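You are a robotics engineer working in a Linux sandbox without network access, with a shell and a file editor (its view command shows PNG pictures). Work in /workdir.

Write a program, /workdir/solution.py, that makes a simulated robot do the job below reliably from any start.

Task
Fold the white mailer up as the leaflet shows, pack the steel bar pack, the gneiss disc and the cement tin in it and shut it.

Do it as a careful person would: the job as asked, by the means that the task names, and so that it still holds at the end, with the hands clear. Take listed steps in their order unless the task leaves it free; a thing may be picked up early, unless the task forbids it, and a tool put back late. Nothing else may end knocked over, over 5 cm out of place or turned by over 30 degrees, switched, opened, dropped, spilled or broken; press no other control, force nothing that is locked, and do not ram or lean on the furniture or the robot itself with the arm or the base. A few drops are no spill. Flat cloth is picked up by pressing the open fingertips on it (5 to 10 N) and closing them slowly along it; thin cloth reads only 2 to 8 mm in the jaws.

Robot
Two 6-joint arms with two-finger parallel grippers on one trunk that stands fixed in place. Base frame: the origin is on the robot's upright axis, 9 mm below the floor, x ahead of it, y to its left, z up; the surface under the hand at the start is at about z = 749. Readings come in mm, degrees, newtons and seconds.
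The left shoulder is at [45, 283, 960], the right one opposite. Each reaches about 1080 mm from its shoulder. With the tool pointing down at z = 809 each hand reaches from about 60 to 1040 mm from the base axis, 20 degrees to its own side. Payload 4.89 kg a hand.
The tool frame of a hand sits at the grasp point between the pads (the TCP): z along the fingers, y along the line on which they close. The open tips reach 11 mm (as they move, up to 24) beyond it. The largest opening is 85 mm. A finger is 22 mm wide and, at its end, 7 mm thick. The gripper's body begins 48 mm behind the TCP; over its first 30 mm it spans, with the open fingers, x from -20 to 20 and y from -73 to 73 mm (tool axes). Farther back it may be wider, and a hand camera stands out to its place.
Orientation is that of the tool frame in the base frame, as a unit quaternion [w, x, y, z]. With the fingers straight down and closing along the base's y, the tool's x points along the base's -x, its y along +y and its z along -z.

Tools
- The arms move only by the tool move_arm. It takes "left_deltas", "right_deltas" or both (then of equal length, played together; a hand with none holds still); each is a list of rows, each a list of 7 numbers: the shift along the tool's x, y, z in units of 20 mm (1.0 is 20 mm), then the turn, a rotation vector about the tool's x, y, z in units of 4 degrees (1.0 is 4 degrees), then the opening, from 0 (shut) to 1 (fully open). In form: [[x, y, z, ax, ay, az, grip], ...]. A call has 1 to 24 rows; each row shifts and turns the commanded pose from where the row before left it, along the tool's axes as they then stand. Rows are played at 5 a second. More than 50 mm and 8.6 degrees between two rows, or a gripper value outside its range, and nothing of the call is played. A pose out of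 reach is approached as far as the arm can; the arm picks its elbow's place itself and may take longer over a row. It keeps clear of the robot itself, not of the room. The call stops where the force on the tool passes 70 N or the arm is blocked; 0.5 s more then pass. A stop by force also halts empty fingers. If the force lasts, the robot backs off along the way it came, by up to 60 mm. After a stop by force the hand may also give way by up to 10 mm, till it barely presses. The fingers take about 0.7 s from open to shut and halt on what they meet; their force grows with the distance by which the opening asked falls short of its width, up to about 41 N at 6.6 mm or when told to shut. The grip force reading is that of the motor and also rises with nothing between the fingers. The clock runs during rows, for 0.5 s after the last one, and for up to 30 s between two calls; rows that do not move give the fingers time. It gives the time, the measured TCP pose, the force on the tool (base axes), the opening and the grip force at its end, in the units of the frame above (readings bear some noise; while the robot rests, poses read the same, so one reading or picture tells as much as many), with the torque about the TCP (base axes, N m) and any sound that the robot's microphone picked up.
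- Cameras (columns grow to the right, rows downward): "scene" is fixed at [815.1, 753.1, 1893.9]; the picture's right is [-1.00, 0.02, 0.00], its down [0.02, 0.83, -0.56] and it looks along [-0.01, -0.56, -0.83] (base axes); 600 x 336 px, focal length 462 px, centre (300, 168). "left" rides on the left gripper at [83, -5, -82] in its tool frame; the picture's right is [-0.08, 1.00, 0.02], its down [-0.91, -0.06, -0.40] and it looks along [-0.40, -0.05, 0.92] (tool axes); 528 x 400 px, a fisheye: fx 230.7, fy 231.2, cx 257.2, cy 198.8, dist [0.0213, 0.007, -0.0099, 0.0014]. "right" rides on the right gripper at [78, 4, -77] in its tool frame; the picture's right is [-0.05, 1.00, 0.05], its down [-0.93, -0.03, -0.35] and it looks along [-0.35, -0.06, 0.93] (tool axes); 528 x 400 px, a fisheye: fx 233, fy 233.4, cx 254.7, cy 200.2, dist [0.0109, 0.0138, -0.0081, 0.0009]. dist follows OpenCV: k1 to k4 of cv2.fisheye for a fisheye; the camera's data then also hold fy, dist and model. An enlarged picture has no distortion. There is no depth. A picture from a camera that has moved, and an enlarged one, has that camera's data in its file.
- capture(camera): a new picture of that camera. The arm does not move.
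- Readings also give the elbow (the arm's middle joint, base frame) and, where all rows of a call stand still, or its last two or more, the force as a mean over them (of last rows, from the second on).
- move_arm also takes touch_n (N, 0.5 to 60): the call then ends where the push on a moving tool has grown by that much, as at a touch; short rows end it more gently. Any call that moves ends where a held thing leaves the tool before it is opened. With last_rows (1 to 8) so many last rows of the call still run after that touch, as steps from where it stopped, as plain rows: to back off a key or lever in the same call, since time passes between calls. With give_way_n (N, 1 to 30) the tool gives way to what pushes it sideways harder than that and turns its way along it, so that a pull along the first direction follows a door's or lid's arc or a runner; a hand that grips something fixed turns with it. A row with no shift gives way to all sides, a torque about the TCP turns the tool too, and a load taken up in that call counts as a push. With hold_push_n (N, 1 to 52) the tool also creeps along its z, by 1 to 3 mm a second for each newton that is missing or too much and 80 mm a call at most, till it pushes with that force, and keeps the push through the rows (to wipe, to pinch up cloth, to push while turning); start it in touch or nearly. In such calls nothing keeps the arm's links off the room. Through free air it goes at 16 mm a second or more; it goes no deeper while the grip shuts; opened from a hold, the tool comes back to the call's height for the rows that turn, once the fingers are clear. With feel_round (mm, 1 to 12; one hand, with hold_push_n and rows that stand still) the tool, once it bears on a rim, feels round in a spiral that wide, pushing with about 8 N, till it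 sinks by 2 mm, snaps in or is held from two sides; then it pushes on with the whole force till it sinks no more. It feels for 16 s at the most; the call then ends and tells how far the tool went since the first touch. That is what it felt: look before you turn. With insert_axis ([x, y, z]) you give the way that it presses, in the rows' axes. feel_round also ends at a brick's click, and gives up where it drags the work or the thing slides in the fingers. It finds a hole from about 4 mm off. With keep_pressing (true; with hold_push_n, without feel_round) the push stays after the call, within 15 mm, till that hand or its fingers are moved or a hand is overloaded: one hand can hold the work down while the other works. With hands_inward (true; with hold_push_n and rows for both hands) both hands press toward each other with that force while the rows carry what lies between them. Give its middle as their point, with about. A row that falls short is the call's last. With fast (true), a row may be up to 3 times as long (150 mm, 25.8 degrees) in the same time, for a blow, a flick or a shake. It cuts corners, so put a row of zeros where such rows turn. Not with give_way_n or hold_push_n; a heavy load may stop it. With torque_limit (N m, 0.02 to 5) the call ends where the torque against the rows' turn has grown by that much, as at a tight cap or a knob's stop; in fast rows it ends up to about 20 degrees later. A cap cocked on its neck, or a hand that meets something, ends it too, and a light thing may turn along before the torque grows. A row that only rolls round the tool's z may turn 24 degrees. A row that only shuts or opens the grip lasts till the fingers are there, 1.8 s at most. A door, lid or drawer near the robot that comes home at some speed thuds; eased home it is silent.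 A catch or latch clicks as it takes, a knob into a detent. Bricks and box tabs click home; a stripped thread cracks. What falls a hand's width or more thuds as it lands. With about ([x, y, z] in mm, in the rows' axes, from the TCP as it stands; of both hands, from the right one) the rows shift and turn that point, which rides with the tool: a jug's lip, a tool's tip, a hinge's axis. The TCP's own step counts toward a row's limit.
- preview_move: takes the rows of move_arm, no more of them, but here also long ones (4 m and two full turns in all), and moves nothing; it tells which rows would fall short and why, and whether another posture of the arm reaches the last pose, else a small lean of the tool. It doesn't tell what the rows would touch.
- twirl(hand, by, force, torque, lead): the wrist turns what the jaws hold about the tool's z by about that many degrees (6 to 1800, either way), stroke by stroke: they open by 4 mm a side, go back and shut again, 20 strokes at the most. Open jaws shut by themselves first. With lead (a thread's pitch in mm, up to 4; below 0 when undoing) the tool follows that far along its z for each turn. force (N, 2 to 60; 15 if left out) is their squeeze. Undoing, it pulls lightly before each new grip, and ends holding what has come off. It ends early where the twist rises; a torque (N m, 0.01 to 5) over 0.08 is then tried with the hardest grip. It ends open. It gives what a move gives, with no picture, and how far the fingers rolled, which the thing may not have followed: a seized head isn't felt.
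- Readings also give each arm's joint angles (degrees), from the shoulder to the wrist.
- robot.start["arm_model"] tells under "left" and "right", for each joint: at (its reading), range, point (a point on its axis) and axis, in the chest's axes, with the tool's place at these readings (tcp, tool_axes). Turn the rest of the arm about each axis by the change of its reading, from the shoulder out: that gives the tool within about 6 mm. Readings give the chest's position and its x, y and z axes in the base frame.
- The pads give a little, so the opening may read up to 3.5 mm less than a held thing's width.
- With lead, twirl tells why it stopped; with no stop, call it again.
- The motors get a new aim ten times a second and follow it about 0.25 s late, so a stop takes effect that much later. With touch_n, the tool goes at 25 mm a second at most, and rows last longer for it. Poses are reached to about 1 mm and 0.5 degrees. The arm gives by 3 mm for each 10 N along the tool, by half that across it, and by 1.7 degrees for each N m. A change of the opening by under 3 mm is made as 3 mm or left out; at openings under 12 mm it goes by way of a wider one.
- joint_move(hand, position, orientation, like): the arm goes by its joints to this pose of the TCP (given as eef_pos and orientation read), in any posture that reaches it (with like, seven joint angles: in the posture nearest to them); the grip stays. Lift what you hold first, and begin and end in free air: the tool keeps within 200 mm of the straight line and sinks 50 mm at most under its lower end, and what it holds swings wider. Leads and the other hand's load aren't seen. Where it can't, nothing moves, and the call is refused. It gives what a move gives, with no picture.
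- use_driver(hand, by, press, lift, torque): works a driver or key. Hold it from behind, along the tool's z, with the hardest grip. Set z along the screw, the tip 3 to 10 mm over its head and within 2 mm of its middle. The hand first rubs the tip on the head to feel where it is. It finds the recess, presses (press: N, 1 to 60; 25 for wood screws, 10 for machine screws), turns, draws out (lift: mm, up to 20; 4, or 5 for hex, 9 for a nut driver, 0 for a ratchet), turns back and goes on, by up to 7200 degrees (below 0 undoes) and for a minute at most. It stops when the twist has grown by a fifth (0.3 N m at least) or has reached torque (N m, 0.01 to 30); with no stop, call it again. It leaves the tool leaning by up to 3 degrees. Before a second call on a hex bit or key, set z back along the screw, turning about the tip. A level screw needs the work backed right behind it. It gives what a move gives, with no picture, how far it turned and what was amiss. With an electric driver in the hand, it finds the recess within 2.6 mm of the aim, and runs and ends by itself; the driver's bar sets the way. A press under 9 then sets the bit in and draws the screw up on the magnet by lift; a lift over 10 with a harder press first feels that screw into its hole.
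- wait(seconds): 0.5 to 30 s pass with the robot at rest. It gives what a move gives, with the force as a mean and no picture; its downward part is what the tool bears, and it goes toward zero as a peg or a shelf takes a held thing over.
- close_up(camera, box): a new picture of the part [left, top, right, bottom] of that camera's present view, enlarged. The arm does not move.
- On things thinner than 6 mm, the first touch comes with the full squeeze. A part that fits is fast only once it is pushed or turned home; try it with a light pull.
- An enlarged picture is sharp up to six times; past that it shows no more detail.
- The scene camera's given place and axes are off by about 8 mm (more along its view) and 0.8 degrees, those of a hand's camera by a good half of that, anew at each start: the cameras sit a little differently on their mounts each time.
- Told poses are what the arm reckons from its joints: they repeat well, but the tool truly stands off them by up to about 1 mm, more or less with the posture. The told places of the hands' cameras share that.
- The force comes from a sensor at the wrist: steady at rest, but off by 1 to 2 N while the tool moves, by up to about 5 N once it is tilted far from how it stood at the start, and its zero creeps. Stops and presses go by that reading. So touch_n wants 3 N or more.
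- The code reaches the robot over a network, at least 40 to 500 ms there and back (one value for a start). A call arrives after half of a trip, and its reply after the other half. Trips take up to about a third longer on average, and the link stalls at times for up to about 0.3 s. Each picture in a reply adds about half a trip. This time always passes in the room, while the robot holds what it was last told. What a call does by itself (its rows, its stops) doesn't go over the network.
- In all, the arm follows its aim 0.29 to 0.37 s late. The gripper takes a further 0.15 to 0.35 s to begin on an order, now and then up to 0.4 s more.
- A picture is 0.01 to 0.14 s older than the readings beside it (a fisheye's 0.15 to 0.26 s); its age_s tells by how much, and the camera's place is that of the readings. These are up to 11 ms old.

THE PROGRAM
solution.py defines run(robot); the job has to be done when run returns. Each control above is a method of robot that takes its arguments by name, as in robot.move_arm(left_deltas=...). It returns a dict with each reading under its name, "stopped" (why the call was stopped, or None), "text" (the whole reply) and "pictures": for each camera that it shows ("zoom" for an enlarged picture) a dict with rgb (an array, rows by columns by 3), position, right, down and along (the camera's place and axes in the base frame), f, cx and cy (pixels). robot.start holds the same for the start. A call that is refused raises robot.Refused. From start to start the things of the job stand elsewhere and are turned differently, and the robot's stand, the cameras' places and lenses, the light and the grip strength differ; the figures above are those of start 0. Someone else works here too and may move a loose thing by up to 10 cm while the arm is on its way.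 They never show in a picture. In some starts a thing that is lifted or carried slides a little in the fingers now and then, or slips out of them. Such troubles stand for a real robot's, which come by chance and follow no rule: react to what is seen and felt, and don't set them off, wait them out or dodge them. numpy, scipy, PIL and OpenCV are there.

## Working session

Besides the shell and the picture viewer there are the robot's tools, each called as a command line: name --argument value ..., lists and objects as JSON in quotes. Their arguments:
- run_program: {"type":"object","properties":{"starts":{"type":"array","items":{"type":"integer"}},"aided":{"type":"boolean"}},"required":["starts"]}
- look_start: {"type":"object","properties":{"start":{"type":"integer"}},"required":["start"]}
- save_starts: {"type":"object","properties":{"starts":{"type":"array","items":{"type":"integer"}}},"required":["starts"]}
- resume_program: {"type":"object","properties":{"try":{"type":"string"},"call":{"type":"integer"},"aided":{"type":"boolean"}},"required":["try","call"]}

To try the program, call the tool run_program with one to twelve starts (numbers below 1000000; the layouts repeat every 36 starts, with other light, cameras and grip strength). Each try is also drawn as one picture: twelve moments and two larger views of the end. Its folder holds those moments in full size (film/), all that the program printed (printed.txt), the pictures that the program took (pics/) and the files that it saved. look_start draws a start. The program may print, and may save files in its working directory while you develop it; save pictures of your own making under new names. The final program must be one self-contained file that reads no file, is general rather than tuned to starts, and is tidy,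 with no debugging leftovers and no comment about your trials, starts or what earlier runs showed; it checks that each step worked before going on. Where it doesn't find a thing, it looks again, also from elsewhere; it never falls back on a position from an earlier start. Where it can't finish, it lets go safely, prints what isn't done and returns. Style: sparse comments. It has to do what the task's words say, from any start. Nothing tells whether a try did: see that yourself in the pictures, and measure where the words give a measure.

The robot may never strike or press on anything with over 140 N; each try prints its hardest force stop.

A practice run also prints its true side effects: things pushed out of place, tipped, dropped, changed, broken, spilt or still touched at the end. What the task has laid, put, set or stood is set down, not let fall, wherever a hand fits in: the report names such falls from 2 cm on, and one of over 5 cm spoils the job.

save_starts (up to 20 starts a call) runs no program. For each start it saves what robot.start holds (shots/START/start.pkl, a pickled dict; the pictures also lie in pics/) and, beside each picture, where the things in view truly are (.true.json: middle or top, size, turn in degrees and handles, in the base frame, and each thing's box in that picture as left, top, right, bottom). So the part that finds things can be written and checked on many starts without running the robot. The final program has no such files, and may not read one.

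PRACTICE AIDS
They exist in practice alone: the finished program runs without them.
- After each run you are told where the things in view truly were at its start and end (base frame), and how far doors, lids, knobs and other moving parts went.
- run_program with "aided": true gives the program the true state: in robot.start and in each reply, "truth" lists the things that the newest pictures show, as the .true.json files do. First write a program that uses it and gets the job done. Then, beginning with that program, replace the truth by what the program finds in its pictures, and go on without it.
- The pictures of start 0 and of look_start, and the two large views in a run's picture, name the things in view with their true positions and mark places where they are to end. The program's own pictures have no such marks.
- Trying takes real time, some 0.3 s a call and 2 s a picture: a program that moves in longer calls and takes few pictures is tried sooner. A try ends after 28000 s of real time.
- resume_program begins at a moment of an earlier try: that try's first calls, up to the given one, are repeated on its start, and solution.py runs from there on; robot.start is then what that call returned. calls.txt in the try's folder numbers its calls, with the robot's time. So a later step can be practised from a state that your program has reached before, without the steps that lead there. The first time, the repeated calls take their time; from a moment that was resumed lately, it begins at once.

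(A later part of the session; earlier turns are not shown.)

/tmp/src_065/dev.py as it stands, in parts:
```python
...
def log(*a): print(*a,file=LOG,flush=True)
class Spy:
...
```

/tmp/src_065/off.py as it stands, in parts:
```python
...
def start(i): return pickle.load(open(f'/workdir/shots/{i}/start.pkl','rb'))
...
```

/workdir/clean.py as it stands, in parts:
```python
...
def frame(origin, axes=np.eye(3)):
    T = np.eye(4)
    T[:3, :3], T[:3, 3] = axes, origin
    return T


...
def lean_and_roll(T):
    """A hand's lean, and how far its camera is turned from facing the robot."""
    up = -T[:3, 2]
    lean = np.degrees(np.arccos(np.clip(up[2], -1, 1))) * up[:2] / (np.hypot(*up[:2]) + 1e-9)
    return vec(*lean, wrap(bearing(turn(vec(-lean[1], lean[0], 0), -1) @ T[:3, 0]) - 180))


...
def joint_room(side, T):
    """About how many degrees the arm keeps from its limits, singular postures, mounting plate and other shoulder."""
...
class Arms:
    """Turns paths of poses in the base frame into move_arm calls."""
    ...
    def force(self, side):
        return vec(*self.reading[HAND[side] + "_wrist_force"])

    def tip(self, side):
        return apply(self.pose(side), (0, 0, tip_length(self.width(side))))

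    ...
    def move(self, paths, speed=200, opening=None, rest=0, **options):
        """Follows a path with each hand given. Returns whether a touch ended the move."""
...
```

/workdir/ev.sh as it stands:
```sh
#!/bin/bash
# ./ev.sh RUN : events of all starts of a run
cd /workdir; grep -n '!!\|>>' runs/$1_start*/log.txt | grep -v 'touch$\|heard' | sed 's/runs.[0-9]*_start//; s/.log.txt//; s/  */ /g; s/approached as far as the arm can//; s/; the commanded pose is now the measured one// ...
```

```bash
cd /workdir; cat src/40_job.py
```

```text
# ---------------------------------------------------------------- the job

OVERHANG_Y = -80.0
LOOKOUTS = [{-1: ((-600, 170), -90), 1: ((-200, 300), -90)},
            {-1: ((-760, 130), -20), 1: ((-360, 170), -10)},
            {-1: ((-520, 130), -160), 1: ((-280, 250), 50)}]


class Job:
    def __init__(self, robot):
        self.robot, self.arms = robot, Arms(robot)
        self.mounts = {side: np.zeros(6) for side in HAND}
        self.box = self.table = self.station = self.shift = None
        self.things = {}
        self.angles = dict.fromkeys(PANELS, 0.0)

    @property
    def flat(self):
        return self.angles["back"] < 20

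    def at(self, *args, **kwargs):
        return self.box @ hand_pose(*args, **kwargs)

    def local(self, point):
        return apply(np.linalg.inv(self.box), point)

    def away_from(self, place):
        off = np.linalg.inv(place) @ self.box
        return max(abs(off[0, 3]) / 3, abs(off[1, 3]), abs(bearing(off[:3, 0])) * 2)

    def go(self, side, *path, **options):
        return self.arms.move({side: list(path)}, **options)

    def nudged(self, side, *shift):
        return self.arms.shifted(side, self.box[:3, :3] @ vec(*shift))

    def aside(self, side):
        return self.at((side * 220, -70, 170), (side * 15, 0))

    def view(self, reading, side):
        picture = reading["pictures"][HAND[side]]
        return View(picture, side, self.mounts[side], self.arms.pose(side), self.arms.width(side))

    def look(self, *sides):
        self.arms.come_to_rest()
        return [self.view(self.robot.capture(camera=HAND[side]), side) for side in sides or HAND]

    # ------------------------------------------------------------ looking round

    def lookout(self, side, number=0, shift=(0, 0)):
        spot, camera = LOOKOUTS[number][side]
        tip, home = apply(self.table.frame, (*np.add(spot, shift), 290)), vec(500, -side * 200, self.box[2, 3] + 290)
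        camera += bearing(self.table.frame[:3, 0])
        poses = (pose for point in np.linspace(tip, home, 8) for pose in leanings(side, point, camera))
        return first_in_reach(side, poses)

    def look_round(self, shift=(0, 0)):
        views = []
        for number in reversed(range(len(LOOKOUTS))):
            self.travel({side: self.lookout(side, number, shift) for side in HAND}, 0)
            views += self.look()
        return views

    def find_blank(self, views):
        for mount in self.mounts.values():
            mount[:] = 0
        self.box = calibrate(views, search_outline(views, flat_frame(680, 200, 742, 0), 450, range(0, 360, 4)), 8)
        return settle(views, self.box)[1] > 0.5

    def survey(self):
        """Finds the blank, the table and the things, feels the table's height and calibrates the cameras."""
        views, farther = [self.view(self.robot.start, side) for side in HAND], [700, 600]
        while not self.find_blank(views):
            if not farther:
                raise Failed("the flat mailer was not found")
            x = farther.pop()
            self.arms.move({side: [hand_pose((x, 100 - side * 200, 1050), (-15, 0), 180)] for side in HAND}, opening=0)
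            views = self.look()
        self.table = Table(views, self.box)
        views += self.look_round()
        self.map_table(views, 8)
        self.box[2, 3] = self.feel_table()
        self.arms.low = self.box[2, 3] + 85
        self.map_table(views, 0.3)
        self.choose_places()

    def map_table(self, views, height_spread):
        self.box = calibrate(views, self.box, height_spread)
        self.table = Table(views, self.box)
        self.table.refine_edge(views, self.box)
        self.things = {}
        for name in TINTS:
            self.seek(name, views)

    def others(self, name):
        return [thing for thing in self.things.values() if thing.name != name]

    def seek(self, name, views):
        """Finds a thing anywhere on the table, from more places if these views do not show it."""
        for shift in ((-70, 60), (90, -50), None):
            thing = find_thing(name, views, self.table.cells[:135], self.others(name), self.box if self.flat else None)
            if thing:
                self.things[name] = thing
                return thing
            if shift:
                views = self.look_round(shift)
        raise Failed(f"the {name} was not found")

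    def feel_table(self):
        cells = grid(self.table.frame, (-300, -59), (60, 400), 20).reshape(-1, 3)
        gaps = [np.linalg.norm(cells - thing.middle, axis=1) - 40 for thing in self.things.values()]
        room = np.minimum.reduce([off_blank(self.box, cells), *gaps])
        way = np.linalg.norm(self.table.local(cells) - (-200, 150, 0), axis=1)
        spot = cells[np.argmax(np.minimum(room, 90) - way / 10)]
        self.go(1, first_in_reach(1, leanings(1, spot + 30 * Z)))
        if not self.go(1, self.arms.shifted(1, -55 * Z), speed=12, touch_n=5):
            raise Failed("the table was not felt where it was seen")
        height = self.arms.tip(1)[2]
        self.go(1, self.lookout(1))
        return height

    # ------------------------------------------------------------ making room and placing the blank

    def choose_places(self):
        """Picks near places for the two stages of the work where the arms have good room."""
        stations = np.arange(-800, -149, 5.0)
        room = blank_room(np.array([self.table.frame @ frame((u, -OVERHANG_Y, 0)) for u in stations]))
        way = abs(stations - self.table.local(apply(self.box, BLANK_MIDDLE))[0])
        self.station = stations[np.argmax(np.minimum(ndimage.minimum_filter1d(room, 9), 15) - way / 500)]
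        shifts = np.array([flat_frame(x, y + SIDE_X * sin(yaw), 0, yaw)
                           for x in np.arange(-100, min(101, -170 - self.station), 10)
                           for y in range(0, 121, 10) for yaw in range(0, 36, 5)])
        way = np.linalg.norm(shifts[:, :3, 3], axis=1) + 100 * shifts[:, 1, 0]
        self.shift = shifts[np.argmax(np.minimum(tray_room(self.work_place() @ shifts), 15) - way / 50)]

    def work_place(self):
        """On the table's edge, which the front wall overhangs."""
        return self.table.frame @ frame((self.station, -OVERHANG_Y, 0))

    def tray_place(self):
        return self.work_place() @ self.shift

    def hand_for(self, room, preferred):
        return max(HAND, key=lambda side: min(room(side, self.work_place()), 12) + (side == preferred))

    def clearance(self, points):
        """How far the points are from where the mailer and the hands will pass."""
        x, y, _ = np.moveaxis(apply(np.linalg.inv(self.tray_place()), points), -1, 0)
        around_tray = np.maximum(abs(x) - 180, y - 240)
        if not self.flat:
            return around_tray
        zones, goal = [around_tray, np.maximum(abs(x) - 300, y - 100)], self.work_place()
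        x, y, _ = np.moveaxis(apply(np.linalg.inv(goal), points) * (self.hand_for(back_room, 1), 1, 1), -1, 0)
        zones += [np.maximum(abs(x) - 280, y - 170), np.maximum(abs(x - 60) - 240, y - np.where(x > 60, 390, 340))]
        zones += [off_blank(blank, points) - min(2 * i, 25) for i, blank in enumerate(route_between(self.box, goal))]
        return np.minimum.reduce(zones)

    def free_spots(self, thing):
        """Where a thing may wait, the nearest places first."""
        cells, room = self.table.cells[::4, ::4].reshape(-1, 3), self.table.room[::4, ::4].ravel()
        u, v, _ = self.table.local(cells).T
        free = (room > 85) & (u < -55) & (u > 55 - Table.SEARCHED) & (v > 55) & (self.clearance(cells) > 50)
        for other in self.others(thing.name):
            free &= np.linalg.norm(cells - other.middle, axis=1) > 105
        return cells[free][np.argsort(np.linalg.norm(cells[free] - thing.middle, axis=1))]

    def make_room(self):
        for _ in range(8):
            in_the_way = [thing for thing in self.things.values() if self.clearance(thing.middle) < thing.width / 2 + 8]
            if not in_the_way:
                return
            self.park(max(in_the_way, key=lambda thing: self.table.local(thing.middle)[1]).name)
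        raise Failed("the things could not be moved out of the blank's way")

    def find_box(self, views):
        """Brings the flat blank's frame up to date. Returns how far it has moved."""
        before = self.box
        self.box, agreed = settle(views, before)
        if agreed < 0.75:
            found = settle(views, search_outline(views, before, 150, range(-45, 46, 3), 4.0))
            self.box, agreed = max((self.box, agreed), found, key=lambda fit: fit[1])
        log("   box agreed", round(agreed, 2))
        if agreed < 0.5:
            raise Failed("the mailer was lost from sight")
        return apart(self.box, before)

    def slide(self, holds, route):
        """Sets the shut fingers down in these holds and takes the blank along the route. Tells whether it followed."""
        arms, level = self.arms, dict.fromkeys(holds, 0)

        def seats(blanks, gap, height):
            return {s: [frame((height + level[s]) * Z) @ seat(s, T, holds[s], gap) for T in blanks] for s in holds}
        above = seats(route[:1], 7, 8)
        arms.move({s: [path[0] @ frame(-110 * Z)] for s, path in above.items()}, opening=0)
        if self.find_box(self.look()) > 3:
            return None
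        arms.move(above)
        arms.move(seats(route[:1], 7, -2), speed=15, rest=2)
        level = {s: arms.pose(s)[2, 3] - above[s][0][2, 3] + 8 for s in holds}
        self.trace("down")
        stuck = False
        if max(level.values()) < 2.2:
            level = {s: level[s] + np.clip((arms.force(s)[2] - 7) / 4, 0, 1.5) for s in holds}
            s = min(holds)
            paths, stuck = seats(route, *((7, -4) if holds[s][0] == "top" else (1, -2.5))), True
            with contextlib.suppress(Failed):
                stuck = arms.move(paths, speed=25, touch_n=42)
            self.box = route[np.argmin([np.linalg.norm((pose - arms.pose(s))[:3, 3]) for pose in paths[s]])]
            self.trace("slid")
            arms.move({s: [arms.shifted(s, 7 * Z)] for s in holds}, speed=25)
        arms.move({s: [arms.aim[s] @ frame(-130 * Z)] for s in holds})
        allowed = max(apart(route[0], self.box) / 2, 10)
        return bool(self.find_box(self.look()) < allowed and not stuck)

    def study_blank(self):
        """Looks at the blank and the table's edge from close by, and calibrates the cameras on it anew."""
        views = []
        for x, y, lean, cameras in ((150, 130, -16, {1: 35, -1: 185}), (170, 50, -6, {1: -90, -1: -90})):
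            poses = {s: [self.at((s * x, y, 170), (s * 3, lean), cameras[s])] for s in HAND}
            self.arms.move(poses, opening=0)
            views += self.look()
        self.find_box(views[2:])
        self.box = calibrate(views, self.box, 0.1)
        self.table.refine_edge(views, self.box)

    def place_blank(self):
        """Drags the blank by pressing on it or, if the pads slip on the card, pushes it by its nooks."""
        pairs, spare, followed = ON_TOP, IN_NOOKS, False
        for _ in range(25):
            if self.away_from(self.work_place()) < 15:
                for name in TINTS:
                    if not self.ready_for_packing(self.things[name], self.things[name].place):
                        self.park(name)
                self.study_blank()
                self.trace("studied")
                if self.away_from(self.work_place()) < 6:
                    return
            self.make_room()
            route = route_between(self.box, self.work_place())[:24 if followed else 5]
            holds, count = choose_holds(route, pairs, self.table)
            log("   holds", holds, count, len(route))
            if count > min(3, len(route) - 1):
                followed = self.slide(holds, route[:count])
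            else:
                followed = self.slide(*choose_push(self.box, self.work_place(), pairs))
            log("   followed", followed)
            if followed is False:
                pairs, spare = spare, pairs
        raise Failed("the blank could not be brought to the table's edge")
```

View /workdir/runs/069_start260/film.png

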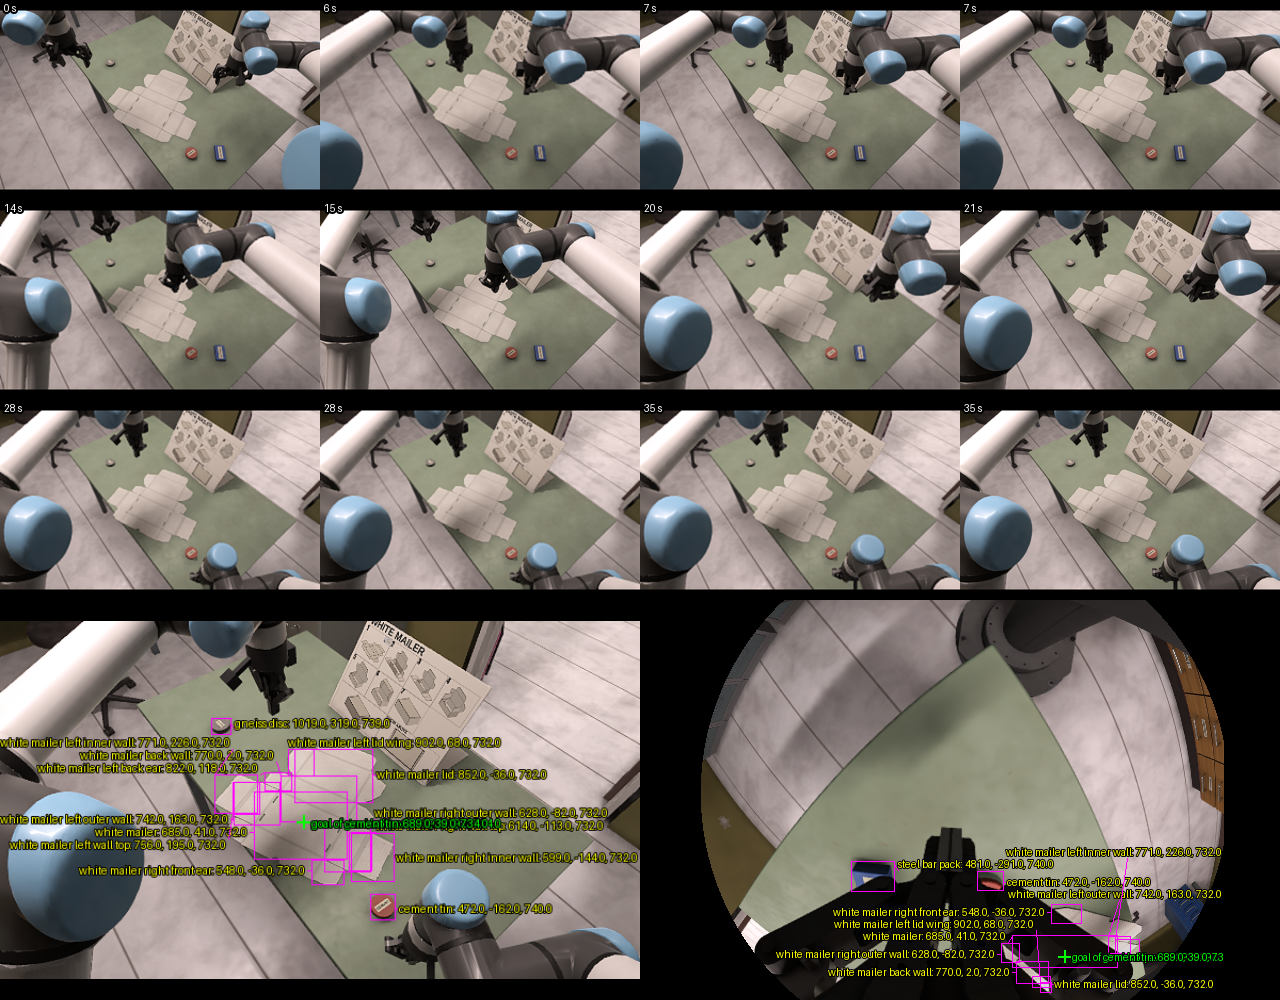

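```bash
cd /workdir && cat src/20_arms.py
```

```text
# ---------------------------------------------------------------- the arms

FULL_OPENING = 85.0
PAD = 7.0
SINKING_SPEED = 55
PLATE_X = 175.0
SHOULDER = vec(60, 420, 960)


def tip_length(opening):
    """How far the fingertips reach beyond the TCP."""
    return np.sqrt(57.5 ** 2 - (opening / 2 - 5.5) ** 2) - 33.2


def hand_axes(lean=(0, 0), camera=-90):
    """Tool axes with the wrist leaning by so many degrees toward +x and +y, the camera at that bearing."""
    down = np.array([[1, 0, 0], [0, -1, 0], [0, 0, -1.0]])
    return turn(vec(-lean[1], lean[0], 0), 1) @ turn(Z, camera) @ down


def hand_pose(tip, lean=(0, 0), camera=-90, opening=0.0, corner=(0, 0)):
    """The TCP's pose that puts the fingertips' middle, or a point that far from it in tool x and y, at tip."""
    R = hand_axes(lean, camera)
    return frame(vec(*tip) - R @ vec(*corner, tip_length(opening)), R)


def mirrored(side, pose):
    """A pose of the right hand in the box frame, or its mirror image for the left hand."""
    return np.diag([side, 1, 1, 1]) @ pose @ np.diag([1, side, 1, 1])


def lean_and_roll(T):
    """A hand's lean, and how far its camera is turned from facing the robot."""
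    up = -T[:3, 2]
    lean = np.degrees(np.arccos(np.clip(up[2], -1, 1))) * up[:2] / (np.hypot(*up[:2]) + 1e-9)
    return vec(*lean, wrap(bearing(turn(vec(-lean[1], lean[0], 0), -1) @ T[:3, 0]) - 180))


def wrist_posture(side, T):
    """Mirrored to a left arm and seen from its shoulder: the wrist's centre, its link's way and the arm's heading."""
    z = T[..., :3, 2] * (1, -side, 1)
    wrist = T[..., :3, 3] * (1, -side, 1) - 242.1 * z - SHOULDER
    span = np.maximum(np.hypot(wrist[..., 0], wrist[..., 1]), 134.0)
    heading = bearing(wrist) + np.degrees(np.arcsin(133.9 / span))
    out = np.stack([cos(heading), sin(heading), 0 * heading], -1)
    return wrist, unit(np.cross(z, np.cross(Z, out))), out


def wrist_balls(side, T):
    """The centres and radii of balls that enclose the wrist and the forearm's end."""
    wrist, link, out = wrist_posture(side, T)
    across = np.cross(Z, out)
    end = wrist - 100 * link + 127 * across
    centres = ([wrist - way * link for way in (0, 60, 120)] + [end + way * across for way in (-65, 0, 40)]
               + [end + way * (0.3 * Z - out) for way in (70, 140, 210)])
    return (np.stack(centres, -2) + SHOULDER) * (1, -side, 1), vec(45, 45, 45, 50, 60, 45, 48, 48, 48)


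def joint_room(side, T):
    """About how many degrees the arm keeps from its limits, singular postures, mounting plate and other shoulder."""
    wrist, link, out = wrist_posture(side, T)
    z, x = T[..., :3, 2] * (1, -side, 1), T[..., :3, 0] * (1, -side, 1)
    across, end = np.cross(Z, out), wrist - 100 * link
    r, h = (end * out).sum(-1), end[..., 2]
    elbow = np.degrees(np.arccos(np.clip((r * r + h * h - 425 ** 2 - 392.3 ** 2) / (2 * 425 * 392.3), -1, 1)))
    shoulder = np.degrees(np.arctan2(r, h) - np.arctan2(392.3 * sin(elbow), 425 + 392.3 * cos(elbow)))
    pitch = shoulder + elbow + np.degrees(np.arctan2(link[..., 2], (link * out).sum(-1)))
    swing = np.degrees(np.arccos(np.abs((z * across).sum(-1))))
    roll = np.degrees(np.arccos(np.clip(-(x * link).sum(-1), -1, 1)))
    plate = np.linalg.norm(np.maximum((end - 20 * link)[..., ::2] - (115, -163), 0), axis=-1) - 45
    other = np.linalg.norm(wrist[..., :2] + (0, 840), axis=-1) - 283 - 0.45 * np.minimum(wrist[..., 2], 100)
    rooms = [elbow - 15, 160 - elbow, 112 - shoulder, 273 - pitch, swing - 10, 175 - roll, plate / 2, other / 3]
    return np.minimum.reduce(rooms)


def leanings(side, tip, camera=180):
    """Poses with the shut fingers at a point, leaning more and more toward the shoulder."""
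    toward = unit(vec(60, -420 * side) - tip[:2])
    return (hand_pose(tip, lean * toward, camera) for lean in range(0, 37, 3))


def first_in_reach(side, poses):
    return next((pose for pose in poses if joint_room(side, pose) > 8), None)


def within_reach(side, pose):
    """The pose, with the wrist leaning further toward the shoulder if the arm needs that."""
    axis = unit(np.cross(Z, SHOULDER * (1, -side, 1) - pose[:3, 3]))
    poses = np.array([frame(pose[:3, 3], turn(axis, lean) @ pose[:3, :3]) for lean in range(0, 26, 5)])
    return poses[np.minimum(joint_room(side, poses), 8).argmax()]


class Arms:
    """Turns paths of poses in the base frame into move_arm calls."""

    def __init__(self, robot):
        self.robot, self.reading = robot, robot.start
        self.aim = {s: self.pose(s) for s in HAND}
        self.opening = {s: min(self.width(s), FULL_OPENING) for s in HAND}
        self.heard, self.carrier, self.pressing = "", None, None
        self.low = 850.0

    def pose(self, side):
        w, x, y, z = self.reading[HAND[side] + "_orientation"]
        return frame(self.reading[HAND[side] + "_eef_pos"], Rotation.from_quat([x, y, z, w]).as_matrix())

    def width(self, side):
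        return self.reading[HAND[side] + "_grip_width"]

    def force(self, side):
        return vec(*self.reading[HAND[side] + "_wrist_force"])

    def tip(self, side):
        return apply(self.pose(side), (0, 0, tip_length(self.width(side))))

    def shifted(self, side, shift):
        return frame(shift) @ self.aim[side]

    def note(self, reading):
        self.reading = reading
        self.heard += " ".join(line for line in reading["text"].splitlines() if "sound" in line or "heard" in line)

    def wait(self, seconds):
        self.note(self.robot.wait(seconds=seconds))

    def rows(self, paths, speed):
        """Evenly timed poses along the paths, one list for each hand."""
        count = max(map(len, paths.values()))
        keys = {}
        for s, path in paths.items():
            poses = [self.aim[s], *path] + [path[-1]] * (count - len(path))
            keys[s] = np.array([[*T[:3, 3], *lean_and_roll(T)] for T in poses])
        costs = []
        for key in keys.values():
            step = np.diff(key, axis=0)
            costs += [np.linalg.norm(step[:, :3], axis=1) * 5 / speed,
                      (np.linalg.norm(step[:, 3:5], axis=1) + abs(step[:, 5])) / 8,
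                      -step[:, 2] * (key[1:, 2] < self.low) * 5 / SINKING_SPEED]
        clock = np.r_[0, np.cumsum(np.max(costs, axis=0) + 1e-6)]
        ticks = np.linspace(0, clock[-1], int(np.ceil(clock[-1])) + 1)[1:]
        spaced = {s: np.array([np.interp(ticks, clock, column) for column in k.T]).T for s, k in keys.items()}
        return {s: [frame(k[:3], hand_axes(k[3:5], k[5] + 180)) for k in rows] for s, rows in spaced.items()}

    def move(self, paths, speed=200, opening=None, rest=0, **options):
        """Follows a path with each hand given. Returns whether a touch ended the move."""
        poses = {s: path + path[-1:] * rest for s, path in self.rows(paths, speed).items()}
        if opening is not None:
            self.opening.update({s: opening for s in paths})
        done = 0
        while done < len(next(iter(poses.values()))):
            deltas = {s: [self.row_to(s, T) for T in path[done:done + 24]] for s, path in poses.items()}
            stopped = self.send(deltas, options)
            if not stopped:
                done += 24
            elif "as was asked" in stopped:
                return True
            elif "left the tool" not in stopped:
                raise Failed("a move was " + stopped)
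            elif self.carrier:
                raise Failed("a thing slipped from the fingers")
            else:
                done += int(re.search(r"\d+|$", stopped).group() or 1)
        return False

    def send(self, deltas, options):
        """Plays rows and tells why they ended early. Where the robot has reset its aims, so does this."""
        try:
            self.note(self.robot.move_arm(**{HAND[s] + "_deltas": rows for s, rows in deltas.items()}, **options))
            stopped, short = self.reading["stopped"], "out of reach" in self.reading["text"]
        except self.robot.Refused as refusal:
            stopped, short = f"refused: {refusal}", False
        missed = max(np.linalg.norm((self.aim[s] - self.pose(s))[:3, 3]) for s in deltas)
        if stopped or short or "hold_push_n" in options:
            self.aim.update({s: self.pose(s) for s in (HAND if stopped else deltas)})
        return stopped or ("out of reach" if short and missed > 9 else None)

    def come_to_rest(self):
        """In free air: lets the hands settle, and corrects any drift of the aims from the robot's own."""
        self.wait(0.5)
        for s in HAND:
            if np.linalg.norm((self.aim[s] - self.pose(s))[:3, 3]) > 1.8:
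                self.aim[s] = frame(self.pose(s)[:3, 3], self.aim[s][:3, :3])

    def row_to(self, side, T):
        step, self.aim[side] = np.linalg.inv(self.aim[side]) @ T, T
        spin = Rotation.from_matrix(step[:3, :3]).as_rotvec(degrees=True)
        return np.r_[step[:3, 3] / 20, spin / 4, self.opening[side] / FULL_OPENING].tolist()

    def grip(self, side, opening):
        self.move({side: [self.aim[side]]}, opening=opening)
        return self.width(side)

    def press(self, side, newtons):
        """Presses straight down, and goes on doing so until this hand is moved again."""
        down = (-self.aim[side][2, :3]).tolist()
        self.pressing = side
        for _ in range(3):
            self.move({side: [self.aim[side]]}, rest=4, hold_push_n=newtons, keep_pressing=True, insert_axis=down)
            if self.force(side)[2] > 0.7 * newtons:
                return
        raise Failed("a hand could not hold the mailer down")

    def let_up(self, side):
        """Ends a press, which has left the commanded pose deeper than the hand."""
        self.pressing = None
        self.move({side: [self.shifted(side, 28 * Z)]})
        self.aim[side] = self.pose(side)
```

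```bash
cd /workdir && cat src/exp_full.py; cat src/play.py; cat build.sh; sed -n 1,200p src/dev.py
```

```text
def play(j,first=0,last=99):
    r=j.arms.robot
    try:
        for k,(n,f) in list(enumerate(j.steps()))[first:last]:
            log('--',k,n); f(); j.save_state(k+1)
            if k==0:
                log('station',j.station,'shift',j.shift[:2,3],round(bearing(j.shift[:3,0])))
                if AIDED: log('z err %.1f'%(j.box[2,3]-r.box()[2,3]))
                for t in j.things.values(): j.trace_thing(t)
        j.trace('end',1); print('done')
    except Exception as e:
        log(traceback.format_exc()); j.trace('error',1); print('FAILED',n,e)
        if isinstance(e,Failed): j.back_off()
def run(robot):
    play(Job(Spy(robot)))
def play(j,first=0,last=99):
    r=j.arms.robot
    try:
        for k,(n,f) in list(enumerate(j.steps()))[first:last]:
            log('--',k,n); f(); j.save_state(k+1)
            if k==0:
                log('station',j.station,'shift',j.shift[:2,3],round(bearing(j.shift[:3,0])))
                if AIDED: log('z err %.1f'%(j.box[2,3]-r.box()[2,3]))
                for t in j.things.values(): j.trace_thing(t)
        j.trace('end',1); print('done')
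    except Exception as e:
        log(traceback.format_exc()); j.trace('error',1); print('FAILED',n,e)
        if isinstance(e,Failed): j.back_off()
#!/bin/bash
# ./build.sh [final] : dev build, or final build with the log/trace lines stripped
cd /workdir; cat src/[1-9]*.py > final.py; grep -v '^ *log(\|^ *self\.trace' final.py > clean.py
if [ "$1" = final ]; then cp clean.py solution.py; else cat final.py src/dev.py src/state.py src/exp.py > solution.py; fi; python3 -m py_compile solution.py


import time, traceback
np.set_printoptions(precision=1,suppress=True,linewidth=220)
LOG=open('log.txt','w')
def log(*a): print(*a,file=LOG,flush=True)
class Spy:
    def __init__(s,robot):
        s.r=robot; s.start=robot.start; s.Refused=robot.Refused; s.T={}; s.n=0; s.see(robot.start); globals()['AIDED']=bool(s.T)
    def see(s,r):
        t=r.get('truth') or []
        if isinstance(t,dict): t=t['things']
        s.live=[k['name'].replace('white mailer ','') for k in t]
        s.T.update(zip(s.live,t))
    def __getattr__(s,n):
        def f(**k):
            r=getattr(s.r,n)(**k); s.n+=1; s.see(r)
            for l in r['text'].splitlines():
                if n in('move_arm','wait') and not l.startswith(('left_','right_','chest','clock')) and 'joints allow' not in l and 'stops so far' not in l: log('      >>',s.n,'touch' if 'as was asked' in l and k.get('touch_n',0)<25 else l[:320])
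            return r
        return f
    def box(s):
        m=s.T['white mailer']; o=vec(*m['centre'][:2],m['foot_top_z'][0]); yaw=m['yaw']
        return flat_frame(*o,yaw)
    def angles(s):
        return ' '.join('%s=%.0f'%(''.join(w[0] for w in n.split()),s.T[n]['now']) for n in sorted(s.live) if abs(s.T[n].get('now',0))>=1 and (not ONLY or any(o in n for o in ONLY)))
def zoombox(cam,p,hw):
    d=p-cam['position']; z=d@cam['along']; u=cam['cx']+cam['f']*(d@cam['right'])/z; v=cam['cy']+cam['f']*(d@cam['down'])/z; w=cam['f']*hw/z
    return [max(0,int(u-w*1.78)),max(0,int(v-w)),min(600,int(u+w*1.78)),min(336,int(v+w))]
def trace(self,tag,pic=0):
    a=self.arms; r=a.robot
    if pic and PICS:
        if not hasattr(self,'_cam'): self._cam=r.capture(camera='scene')['pictures']['scene']
        r.close_up(camera='scene',box=zoombox(self._cam,apply(self.box,(0,0,60)),150))
        if WATCH: r.capture(camera=WATCH)
    b=np.linalg.inv(self.box)@r.box() if AIDED else np.eye(4)
    log('%3d %5.1f %-10s'%(r.n,a.reading['clock'],tag),*['%s%s e%.0f w%.0f F%s'%(HAND[h][0],self.local(a.tip(h)).round().astype(int),np.linalg.norm((a.pose(h)-a.aim[h])[:3,3]),a.width(h),(self.box[:3,:3].T@a.force(h)).round().astype(int)) for h in(-1,1)],
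        'box',np.r_[b[:2,3],bearing(b[:3,0]),r.T['white mailer']['tilt'] if AIDED else 0].round().astype(int),r.angles())
Job.trace=trace
def trace_thing(self,t):
    k=self.arms.robot.T.get(t.name)
    if k: log('   thing',t.name,'err',(t.middle[:2]-k['centre'][:2]),'size',vec(t.length,t.width),vec(*k['size']),'yaw err %.0f'%(wrap(2*(bearing(t.place[:3,0])-k['yaw']))/2) if t.name==PACK else '')
Job.trace_thing=trace_thing
WATCH=None
PICS=True
def true_thing(r,n,z):
    t=r.T[n]; return Thing(n,flat_frame(*t['centre'][:2],z,t['yaw']),*t['size'][:2])
_rows=Arms.rows
def rows(self,paths,speed):
    o=_rows(self,paths,speed)
    for s,p in o.items():
        m=joint_room(s,np.array(p)).min()
        if m<0: log('      !! room',HAND[s],round(m))
    return o
Arms.rows=rows
_ctr=Arms.come_to_rest
def ctr(self):
    old=dict(self.aim); _ctr(self)
    for h in HAND:
        d=np.linalg.inv(old[h])@self.pose(h); a=np.linalg.norm(Rotation.from_matrix(d[:3,:3]).as_rotvec(degrees=True))
        if np.linalg.norm(d[:3,3])>1.8 or a>.5: log('      ~~ drift',HAND[h],d[:3,3],'%.2f'%a)
Arms.come_to_rest=ctr
ONLY=()
import pickle, sys
LOOKS=open('looks.pkl','wb')
_look=Job.look
def look(self,*sides,tag=None):
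    V=_look(self,*sides); r=self.arms.robot; a=self.arms
    if AIDED: self._cam=r.capture(camera='scene')['pictures']['scene']
    tag=tag or sys._getframe(1).f_code.co_name
    pickle.dump(dict(tag=tag,n=r.n,box=self.box,T=dict(r.T),live=r.live,views=[({**v.lens,'rgb':cv2.imencode('.png',v.lens['rgb'])[1]},v.side,v.mount.copy(),a.pose(v.side),a.width(v.side)) for v in V]),LOOKS); LOOKS.flush()
    return V
Job.look=look
def save_state(self,tag):
    log('== state',tag,'call',self.arms.robot.n)
    pickle.dump(dict(box=self.box,mounts=self.mounts,table=self.table.__dict__,station=self.station,more=dict(shift=self.shift),things={n:t.__dict__ for n,t in self.things.items()},opening=self.arms.opening,aim=self.arms.aim,angles=getattr(self,'angles',{})),open(f'state_{tag}.pkl','wb'))
Job.save_state=save_state
def resumed(robot):
    import base64,zlib
    r=Spy(robot); j=Job(r); s=pickle.loads(zlib.decompress(base64.b64decode(STATE)))
    j.box,j.mounts,j.station=s['box'],s['mounts'],s['station']; j.angles.update(s['angles']); j.arms.low=j.box[2,3]+85
    j.table=Table.__new__(Table); j.table.__dict__.update(s['table']); t=j.table
    t.cells=grid(t.frame,(-t.SEARCHED,0),(0,900),t.STEP); t.room=t.room.astype(float)*4
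    for n,d in s['things'].items():
        j.things[n]=Thing.__new__(Thing); j.things[n].__dict__.update(d)
    j.__dict__.update(s.get('more',{}))
    for h in HAND:
        if j.arms.width(h)<5: j.arms.opening[h]=0
    j._cam=r.capture(camera='scene')['pictures']['scene']; globals()['AIDED']=bool(r.T)
    return r,j
```

```bash
cd /workdir && ./ev.sh 069 | cut -c1-220
```

```text
252:221: >> 403 stopped in row 2 (right hand): LEFT
253:211: >> 379 stopped in row 2 (right hand): LEFT
254:238: >> 451 stopped in row 2 (right hand): LEFT
255:82: >> 153 left hand out of reach, : row 1 (row 1: the arm can't take that pose from this posture; short by 0.0 mm and 3.0 degrees)
255:203: >> 367 stopped in row 2 (right hand): LEFT
256:84: >> 153 left hand out of reach, : row 1 (row 1: the arm can't take that pose from this posture; short by 0.0 mm and 3.0 degrees)
257:230: >> 432 stopped in row 2 (right hand): LEFT
258:149: >> 282 stopped in row 8 (right hand): LEFT
258:150:!! failed: a thing slipped from the fingers
258:154: >> 299 stopped in row 10 (right hand): LEFT
258:155:!! failed: a thing slipped from the fingers
258:228: >> 444 stopped in row 2 (right hand): LEFT
258:229: >> 445 stopped in row 1 (right hand): LEFT
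259:102: >> 195 left hand out of reach, : row 1 (row 1: the arm can't take that pose from this posture; short by 0.0 mm and 3.0 degrees)
259:223: >> 408 stopped in row 2 (right hand): LEFT
260:7: >> 17 stopped in row 16 (right hand): the force on the tool passed its limit at 70 N (the readings are from after the stop)
261:218: >> 405 stopped in row 2 (right hand): LEFT
262:86: >> 166 left hand out of reach, : row 1 (row 1: the arm can't take that pose from this posture; short by 0.0 mm and 3.0 degrees)
263:226: >> 432 stopped in row 2 (right hand): LEFT
```

```bash
cd /workdir && cat > src/exp.py <<'E'
def run(robot):
    r=Spy(robot); a=Arms(r); a.opening={-1:0,1:0}
    log(r.start['text'])
    top=a.aim[1].copy()
    log('room',joint_room(1,top),'lean',lean_and_roll(top))
    for sp,tn in ((12,5),(12,5),(8,5),(5,5)):
        try:
            t=a.move({1:[frame(-55*Z)@top]},speed=sp,touch_n=tn)
        except Failed as e: t=e
        log(sp,tn,t,a.tip(1),a.force(1))
        log(a.reading['text'].splitlines()[0][:300])
        a.move({1:[top]})
    for d in range(24,37,1):
        try: a.move({1:[frame(-d*Z)@top]},speed=12,rest=2)
        except Failed as e: log(e); break
        log(d,a.tip(1),a.force(1),a.reading['right_wrist_torque'])
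        if np.linalg.norm(a.force(1))>30: break
    a.move({1:[top]})
E
./build.sh
```

```text
(no output)
```

resume_program --try "069_start260" --call 16 --aided true

```text
start 260: the program ran to its end; ended at 80 s after 23 calls; force stops 1, the hardest at 70 N; side effects: none; picture: runs/070_start260/film.png
truly, at the start (base frame, mm): white mailer middle [685.0, 41.0, 732.0], turned -115.0 degrees; steel bar pack middle [481.0, -291.0, 740.0], turned -178.0 degrees; white mailer inside top [689.0, 39.0, 734.0], turned -115.0 degrees; gneiss disc middle [1019.0, 319.0, 739.0], turned 45.0 degrees; cement tin middle [472.0, -162.0, 740.0], turned -52.0 degrees; white mailer right inner wall middle [599.0, -144.0, 732.0], turned to 0.0 degrees (shut 90.0, open 0.0); white mailer right back ear middle [715.0, -113.0, 732.0], turned to 0.0 degrees (shut 90.0, open 0.0); white mailer right lid wing middle [805.0, -142.0, 732.0], turned to 0.0 degrees (shut 90.0, open 0.0); white mailer right wall top middle [614.0, -113.0, 732.0], turned to 0.0 degrees (shut 90.0, open 0.0); white mailer right outer wall middle [628.0, -82.0, 732.0], turned to 0.0 degrees (shut 90.0, open 0.0); white mailer left front ear middle [655.0, 195.0, 732.0], turned to -0.0 degrees (shut 90.0, open 0.0); white mailer left inner wall middle [771.0, 226.0, 732.0], turned to 0.0 degrees (shut 90.0, open 0.0); white mailer left wall top middle [756.0, 195.0, 732.0], turned to 0.0 degrees (shut 90.0, open 0.0); white mailer left outer wall middle [742.0, 163.0, 732.0], turned to 0.0 degrees (shut 90.0, open 0.0); white mailer right front ear middle [548.0, -36.0, 732.0], turned to -0.0 degrees (shut 90.0, open 0.0); white mailer lid middle [852.0, -36.0, 732.0], turned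 to -0.0 degrees (shut 90.0, open 0.0)
truly, at the end (base frame, mm): white mailer middle [685.0, 41.0, 732.0], turned -115.0 degrees; steel bar pack middle [481.0, -291.0, 740.0], turned -178.0 degrees; white mailer inside top [689.0, 39.0, 734.0], turned -115.0 degrees; gneiss disc middle [1019.0, 319.0, 739.0], turned 45.0 degrees; cement tin middle [472.0, -162.0, 740.0], turned -52.0 degrees; white mailer right inner wall middle [599.0, -144.0, 732.0], turned to 0.0 degrees (shut 90.0, open 0.0); white mailer right front ear middle [548.0, -36.0, 732.0], turned to -0.0 degrees (shut 90.0, open 0.0); white mailer right wall top middle [614.0, -113.0, 732.0], turned to 0.0 degrees (shut 90.0, open 0.0); white mailer right outer wall middle [628.0, -82.0, 732.0], turned to 0.0 degrees (shut 90.0, open 0.0); white mailer left back ear middle [822.0, 118.0, 732.0], turned to 0.0 degrees (shut 90.0, open 0.0); white mailer left outer wall middle [742.0, 163.0, 732.0], turned to 0.0 degrees (shut 90.0, open 0.0); white mailer back wall middle [770.0, 2.0, 732.0], turned to -0.0 degrees (shut 90.0, open 0.0); white mailer left wall top middle [756.0, 195.0, 732.0], turned to 0.0 degrees (shut 90.0, open 0.0); white mailer left lid wing middle [902.0, 68.0, 732.0], turned to 0.0 degrees (shut 90.0, open 0.0); white mailer left inner wall middle [771.0, 226.0, 732.0], turned to 0.0 degrees (shut 90.0, open 0.0); white mailer lid middle [852.0, -36.0, 732.0], turned to -0.0 degrees (shut 90.0, open 0.0)
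truly, parts that move: white mailer right inner wall turns from 90 (shut) to 0 (open) degrees: 0 at the start, 0 to 0 on the way, 0 at the end; white mailer right back ear turns from 90 (shut) to 0 (open) degrees: 0 at the start, 0 to 0 on the way, 0 at the end; white mailer right lid wing turns from 90 (shut) to 0 (open) degrees: 0 at the start, 0 to 0 on the way, 0 at the end; white mailer right wall top turns from 90 (shut) to 0 (open) degrees: 0 at the start, 0 to 0 on the way, 0 at the end; white mailer right outer wall turns from 90 (shut) to 0 (open) degrees: 0 at the start, 0 to 0 on the way, 0 at the end; white mailer left front ear turns from 90 (shut) to 0 (open) degrees: -0 at the start, -0 to -0 on the way, -0 at the end; white mailer left inner wall turns from 90 (shut) to 0 (open) degrees: 0 at the start, 0 to 0 on the way, 0 at the end; white mailer left wall top turns from 90 (shut) to 0 (open) degrees: 0 at the start, 0 to 0 on the way, 0 at the end
```

```bash
cd /workdir && cat runs/070_start260/log.txt | cut -c1-260
```

```text
clock: 28.5
left_eef_pos: [774.6, 93.0, 1047.3]
left_orientation: [0.0, 0.404, 0.915, 0.002]
left_wrist_force: [0.4, 0.9, -0.4]
left_wrist_torque: [-0.12, 0.08, 0.0]
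left_grip_width: 0.0
left_grip_force: 25.1
left_joint angles: [14.8, 41.7, 0.0, 46.6, 88.3, 90.2, -32.8]
left_elbow: [331.0, 341.1, 1277.9]
right_eef_pos: [343.5, -202.1, 786.0]
right_orientation: [-0.002, 0.0, 1.0, 0.0]
right_wrist_force: [-0.3, 0.0, 0.2]
right_wrist_torque: [0.0, -0.02, 0.01]
right_grip_width: 0.0
right_grip_force: 24.7
right_joint angles: [15.5, 8.2, 0.0, 145.8, 153.8, 89.9, 15.5]
right_elbow: [115.9, -397.0, 1380.9]
right joints allow a turn about the tool's z of: [160.0, -190.0]
chest position: [0.2, 0.1, 960.0]
chest axes: [[1.0, 0.0, 0.0], [0.0, 1.0, 0.0], [0.0, 0.0, 1.0]]
room 14.187332247437467 lean [ 0.2 -0.   0. ]
      >> 1 stopped in row 16 (right hand): the force on the tool passed its limit at 70 N (the readings are from after the stop); the commanded pose is now the measured one
12 5 a move was stopped in row 16 (right hand): the force on the tool passed its limit at 70 N (the readings are from after the stop); the commanded pose is now the measured one [ 343.3 -202.4  730.8] [0.2 0.3 0.7]
clock: 32.5
      >> 3 touch
12 5 True [ 343.3 -202.3  730.8] [-0.6  0.2  0.9]
clock: 37.5
      >> 5 touch
8 5 True [ 343.4 -201.6  730.7] [-1.   0.4 -0.6]
clock: 44.0
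      >> 8 touch
5 5 True [ 343.4 -202.2  730.9] [-1.4 -0.4 -0.8]
clock: 53.8
24 [ 343.6 -202.2  737.9] [-0.4  0.1 -0.1] [-0.02, -0.06, 0.01]
25 [ 343.4 -202.2  736.9] [-0.7  0.3 -0.5] [-0.04, -0.1, 0.02]
26 [ 343.5 -202.2  736.1] [-0.6  0.2 -0.6] [-0.03, -0.09, 0.02]
27 [ 343.6 -202.3  735. ] [-0.9 -0.3  0.1] [0.04, -0.13, 0.01]
28 [ 343.4 -202.4  734.2] [-1.2  0.   0. ] [-0.01, -0.17, 0.01]
29 [ 343.5 -202.4  732.9] [-1.1  0.   0. ] [0.0, -0.15, 0.01]
30 [ 343.3 -202.2  732. ] [-1.5 -0.1  0.1] [0.02, -0.2, 0.01]
31 [ 343.4 -202.4  730.9] [-1.6 -0.2  0.2] [0.02, -0.22, 0.01]
32 [ 343.4 -202.3  730.8] [-2.  -0.3  2.9] [0.02, -0.26, 0.02]
33 [ 343.5 -202.3  730.8] [-2.9 -0.5  6.1] [0.01, -0.28, 0.01]
34 [ 343.5 -202.3  730.8] [-3.7 -0.7  9.4] [-0.01, -0.29, 0.01]
35 [ 343.5 -202.3  730.8] [-4.2 -1.2 12.3] [0.04, -0.25, 0.01]
36 [ 343.5 -202.3  730.7] [-4.8 -1.2 15.4] [-0.02, -0.24, 0.03]
```

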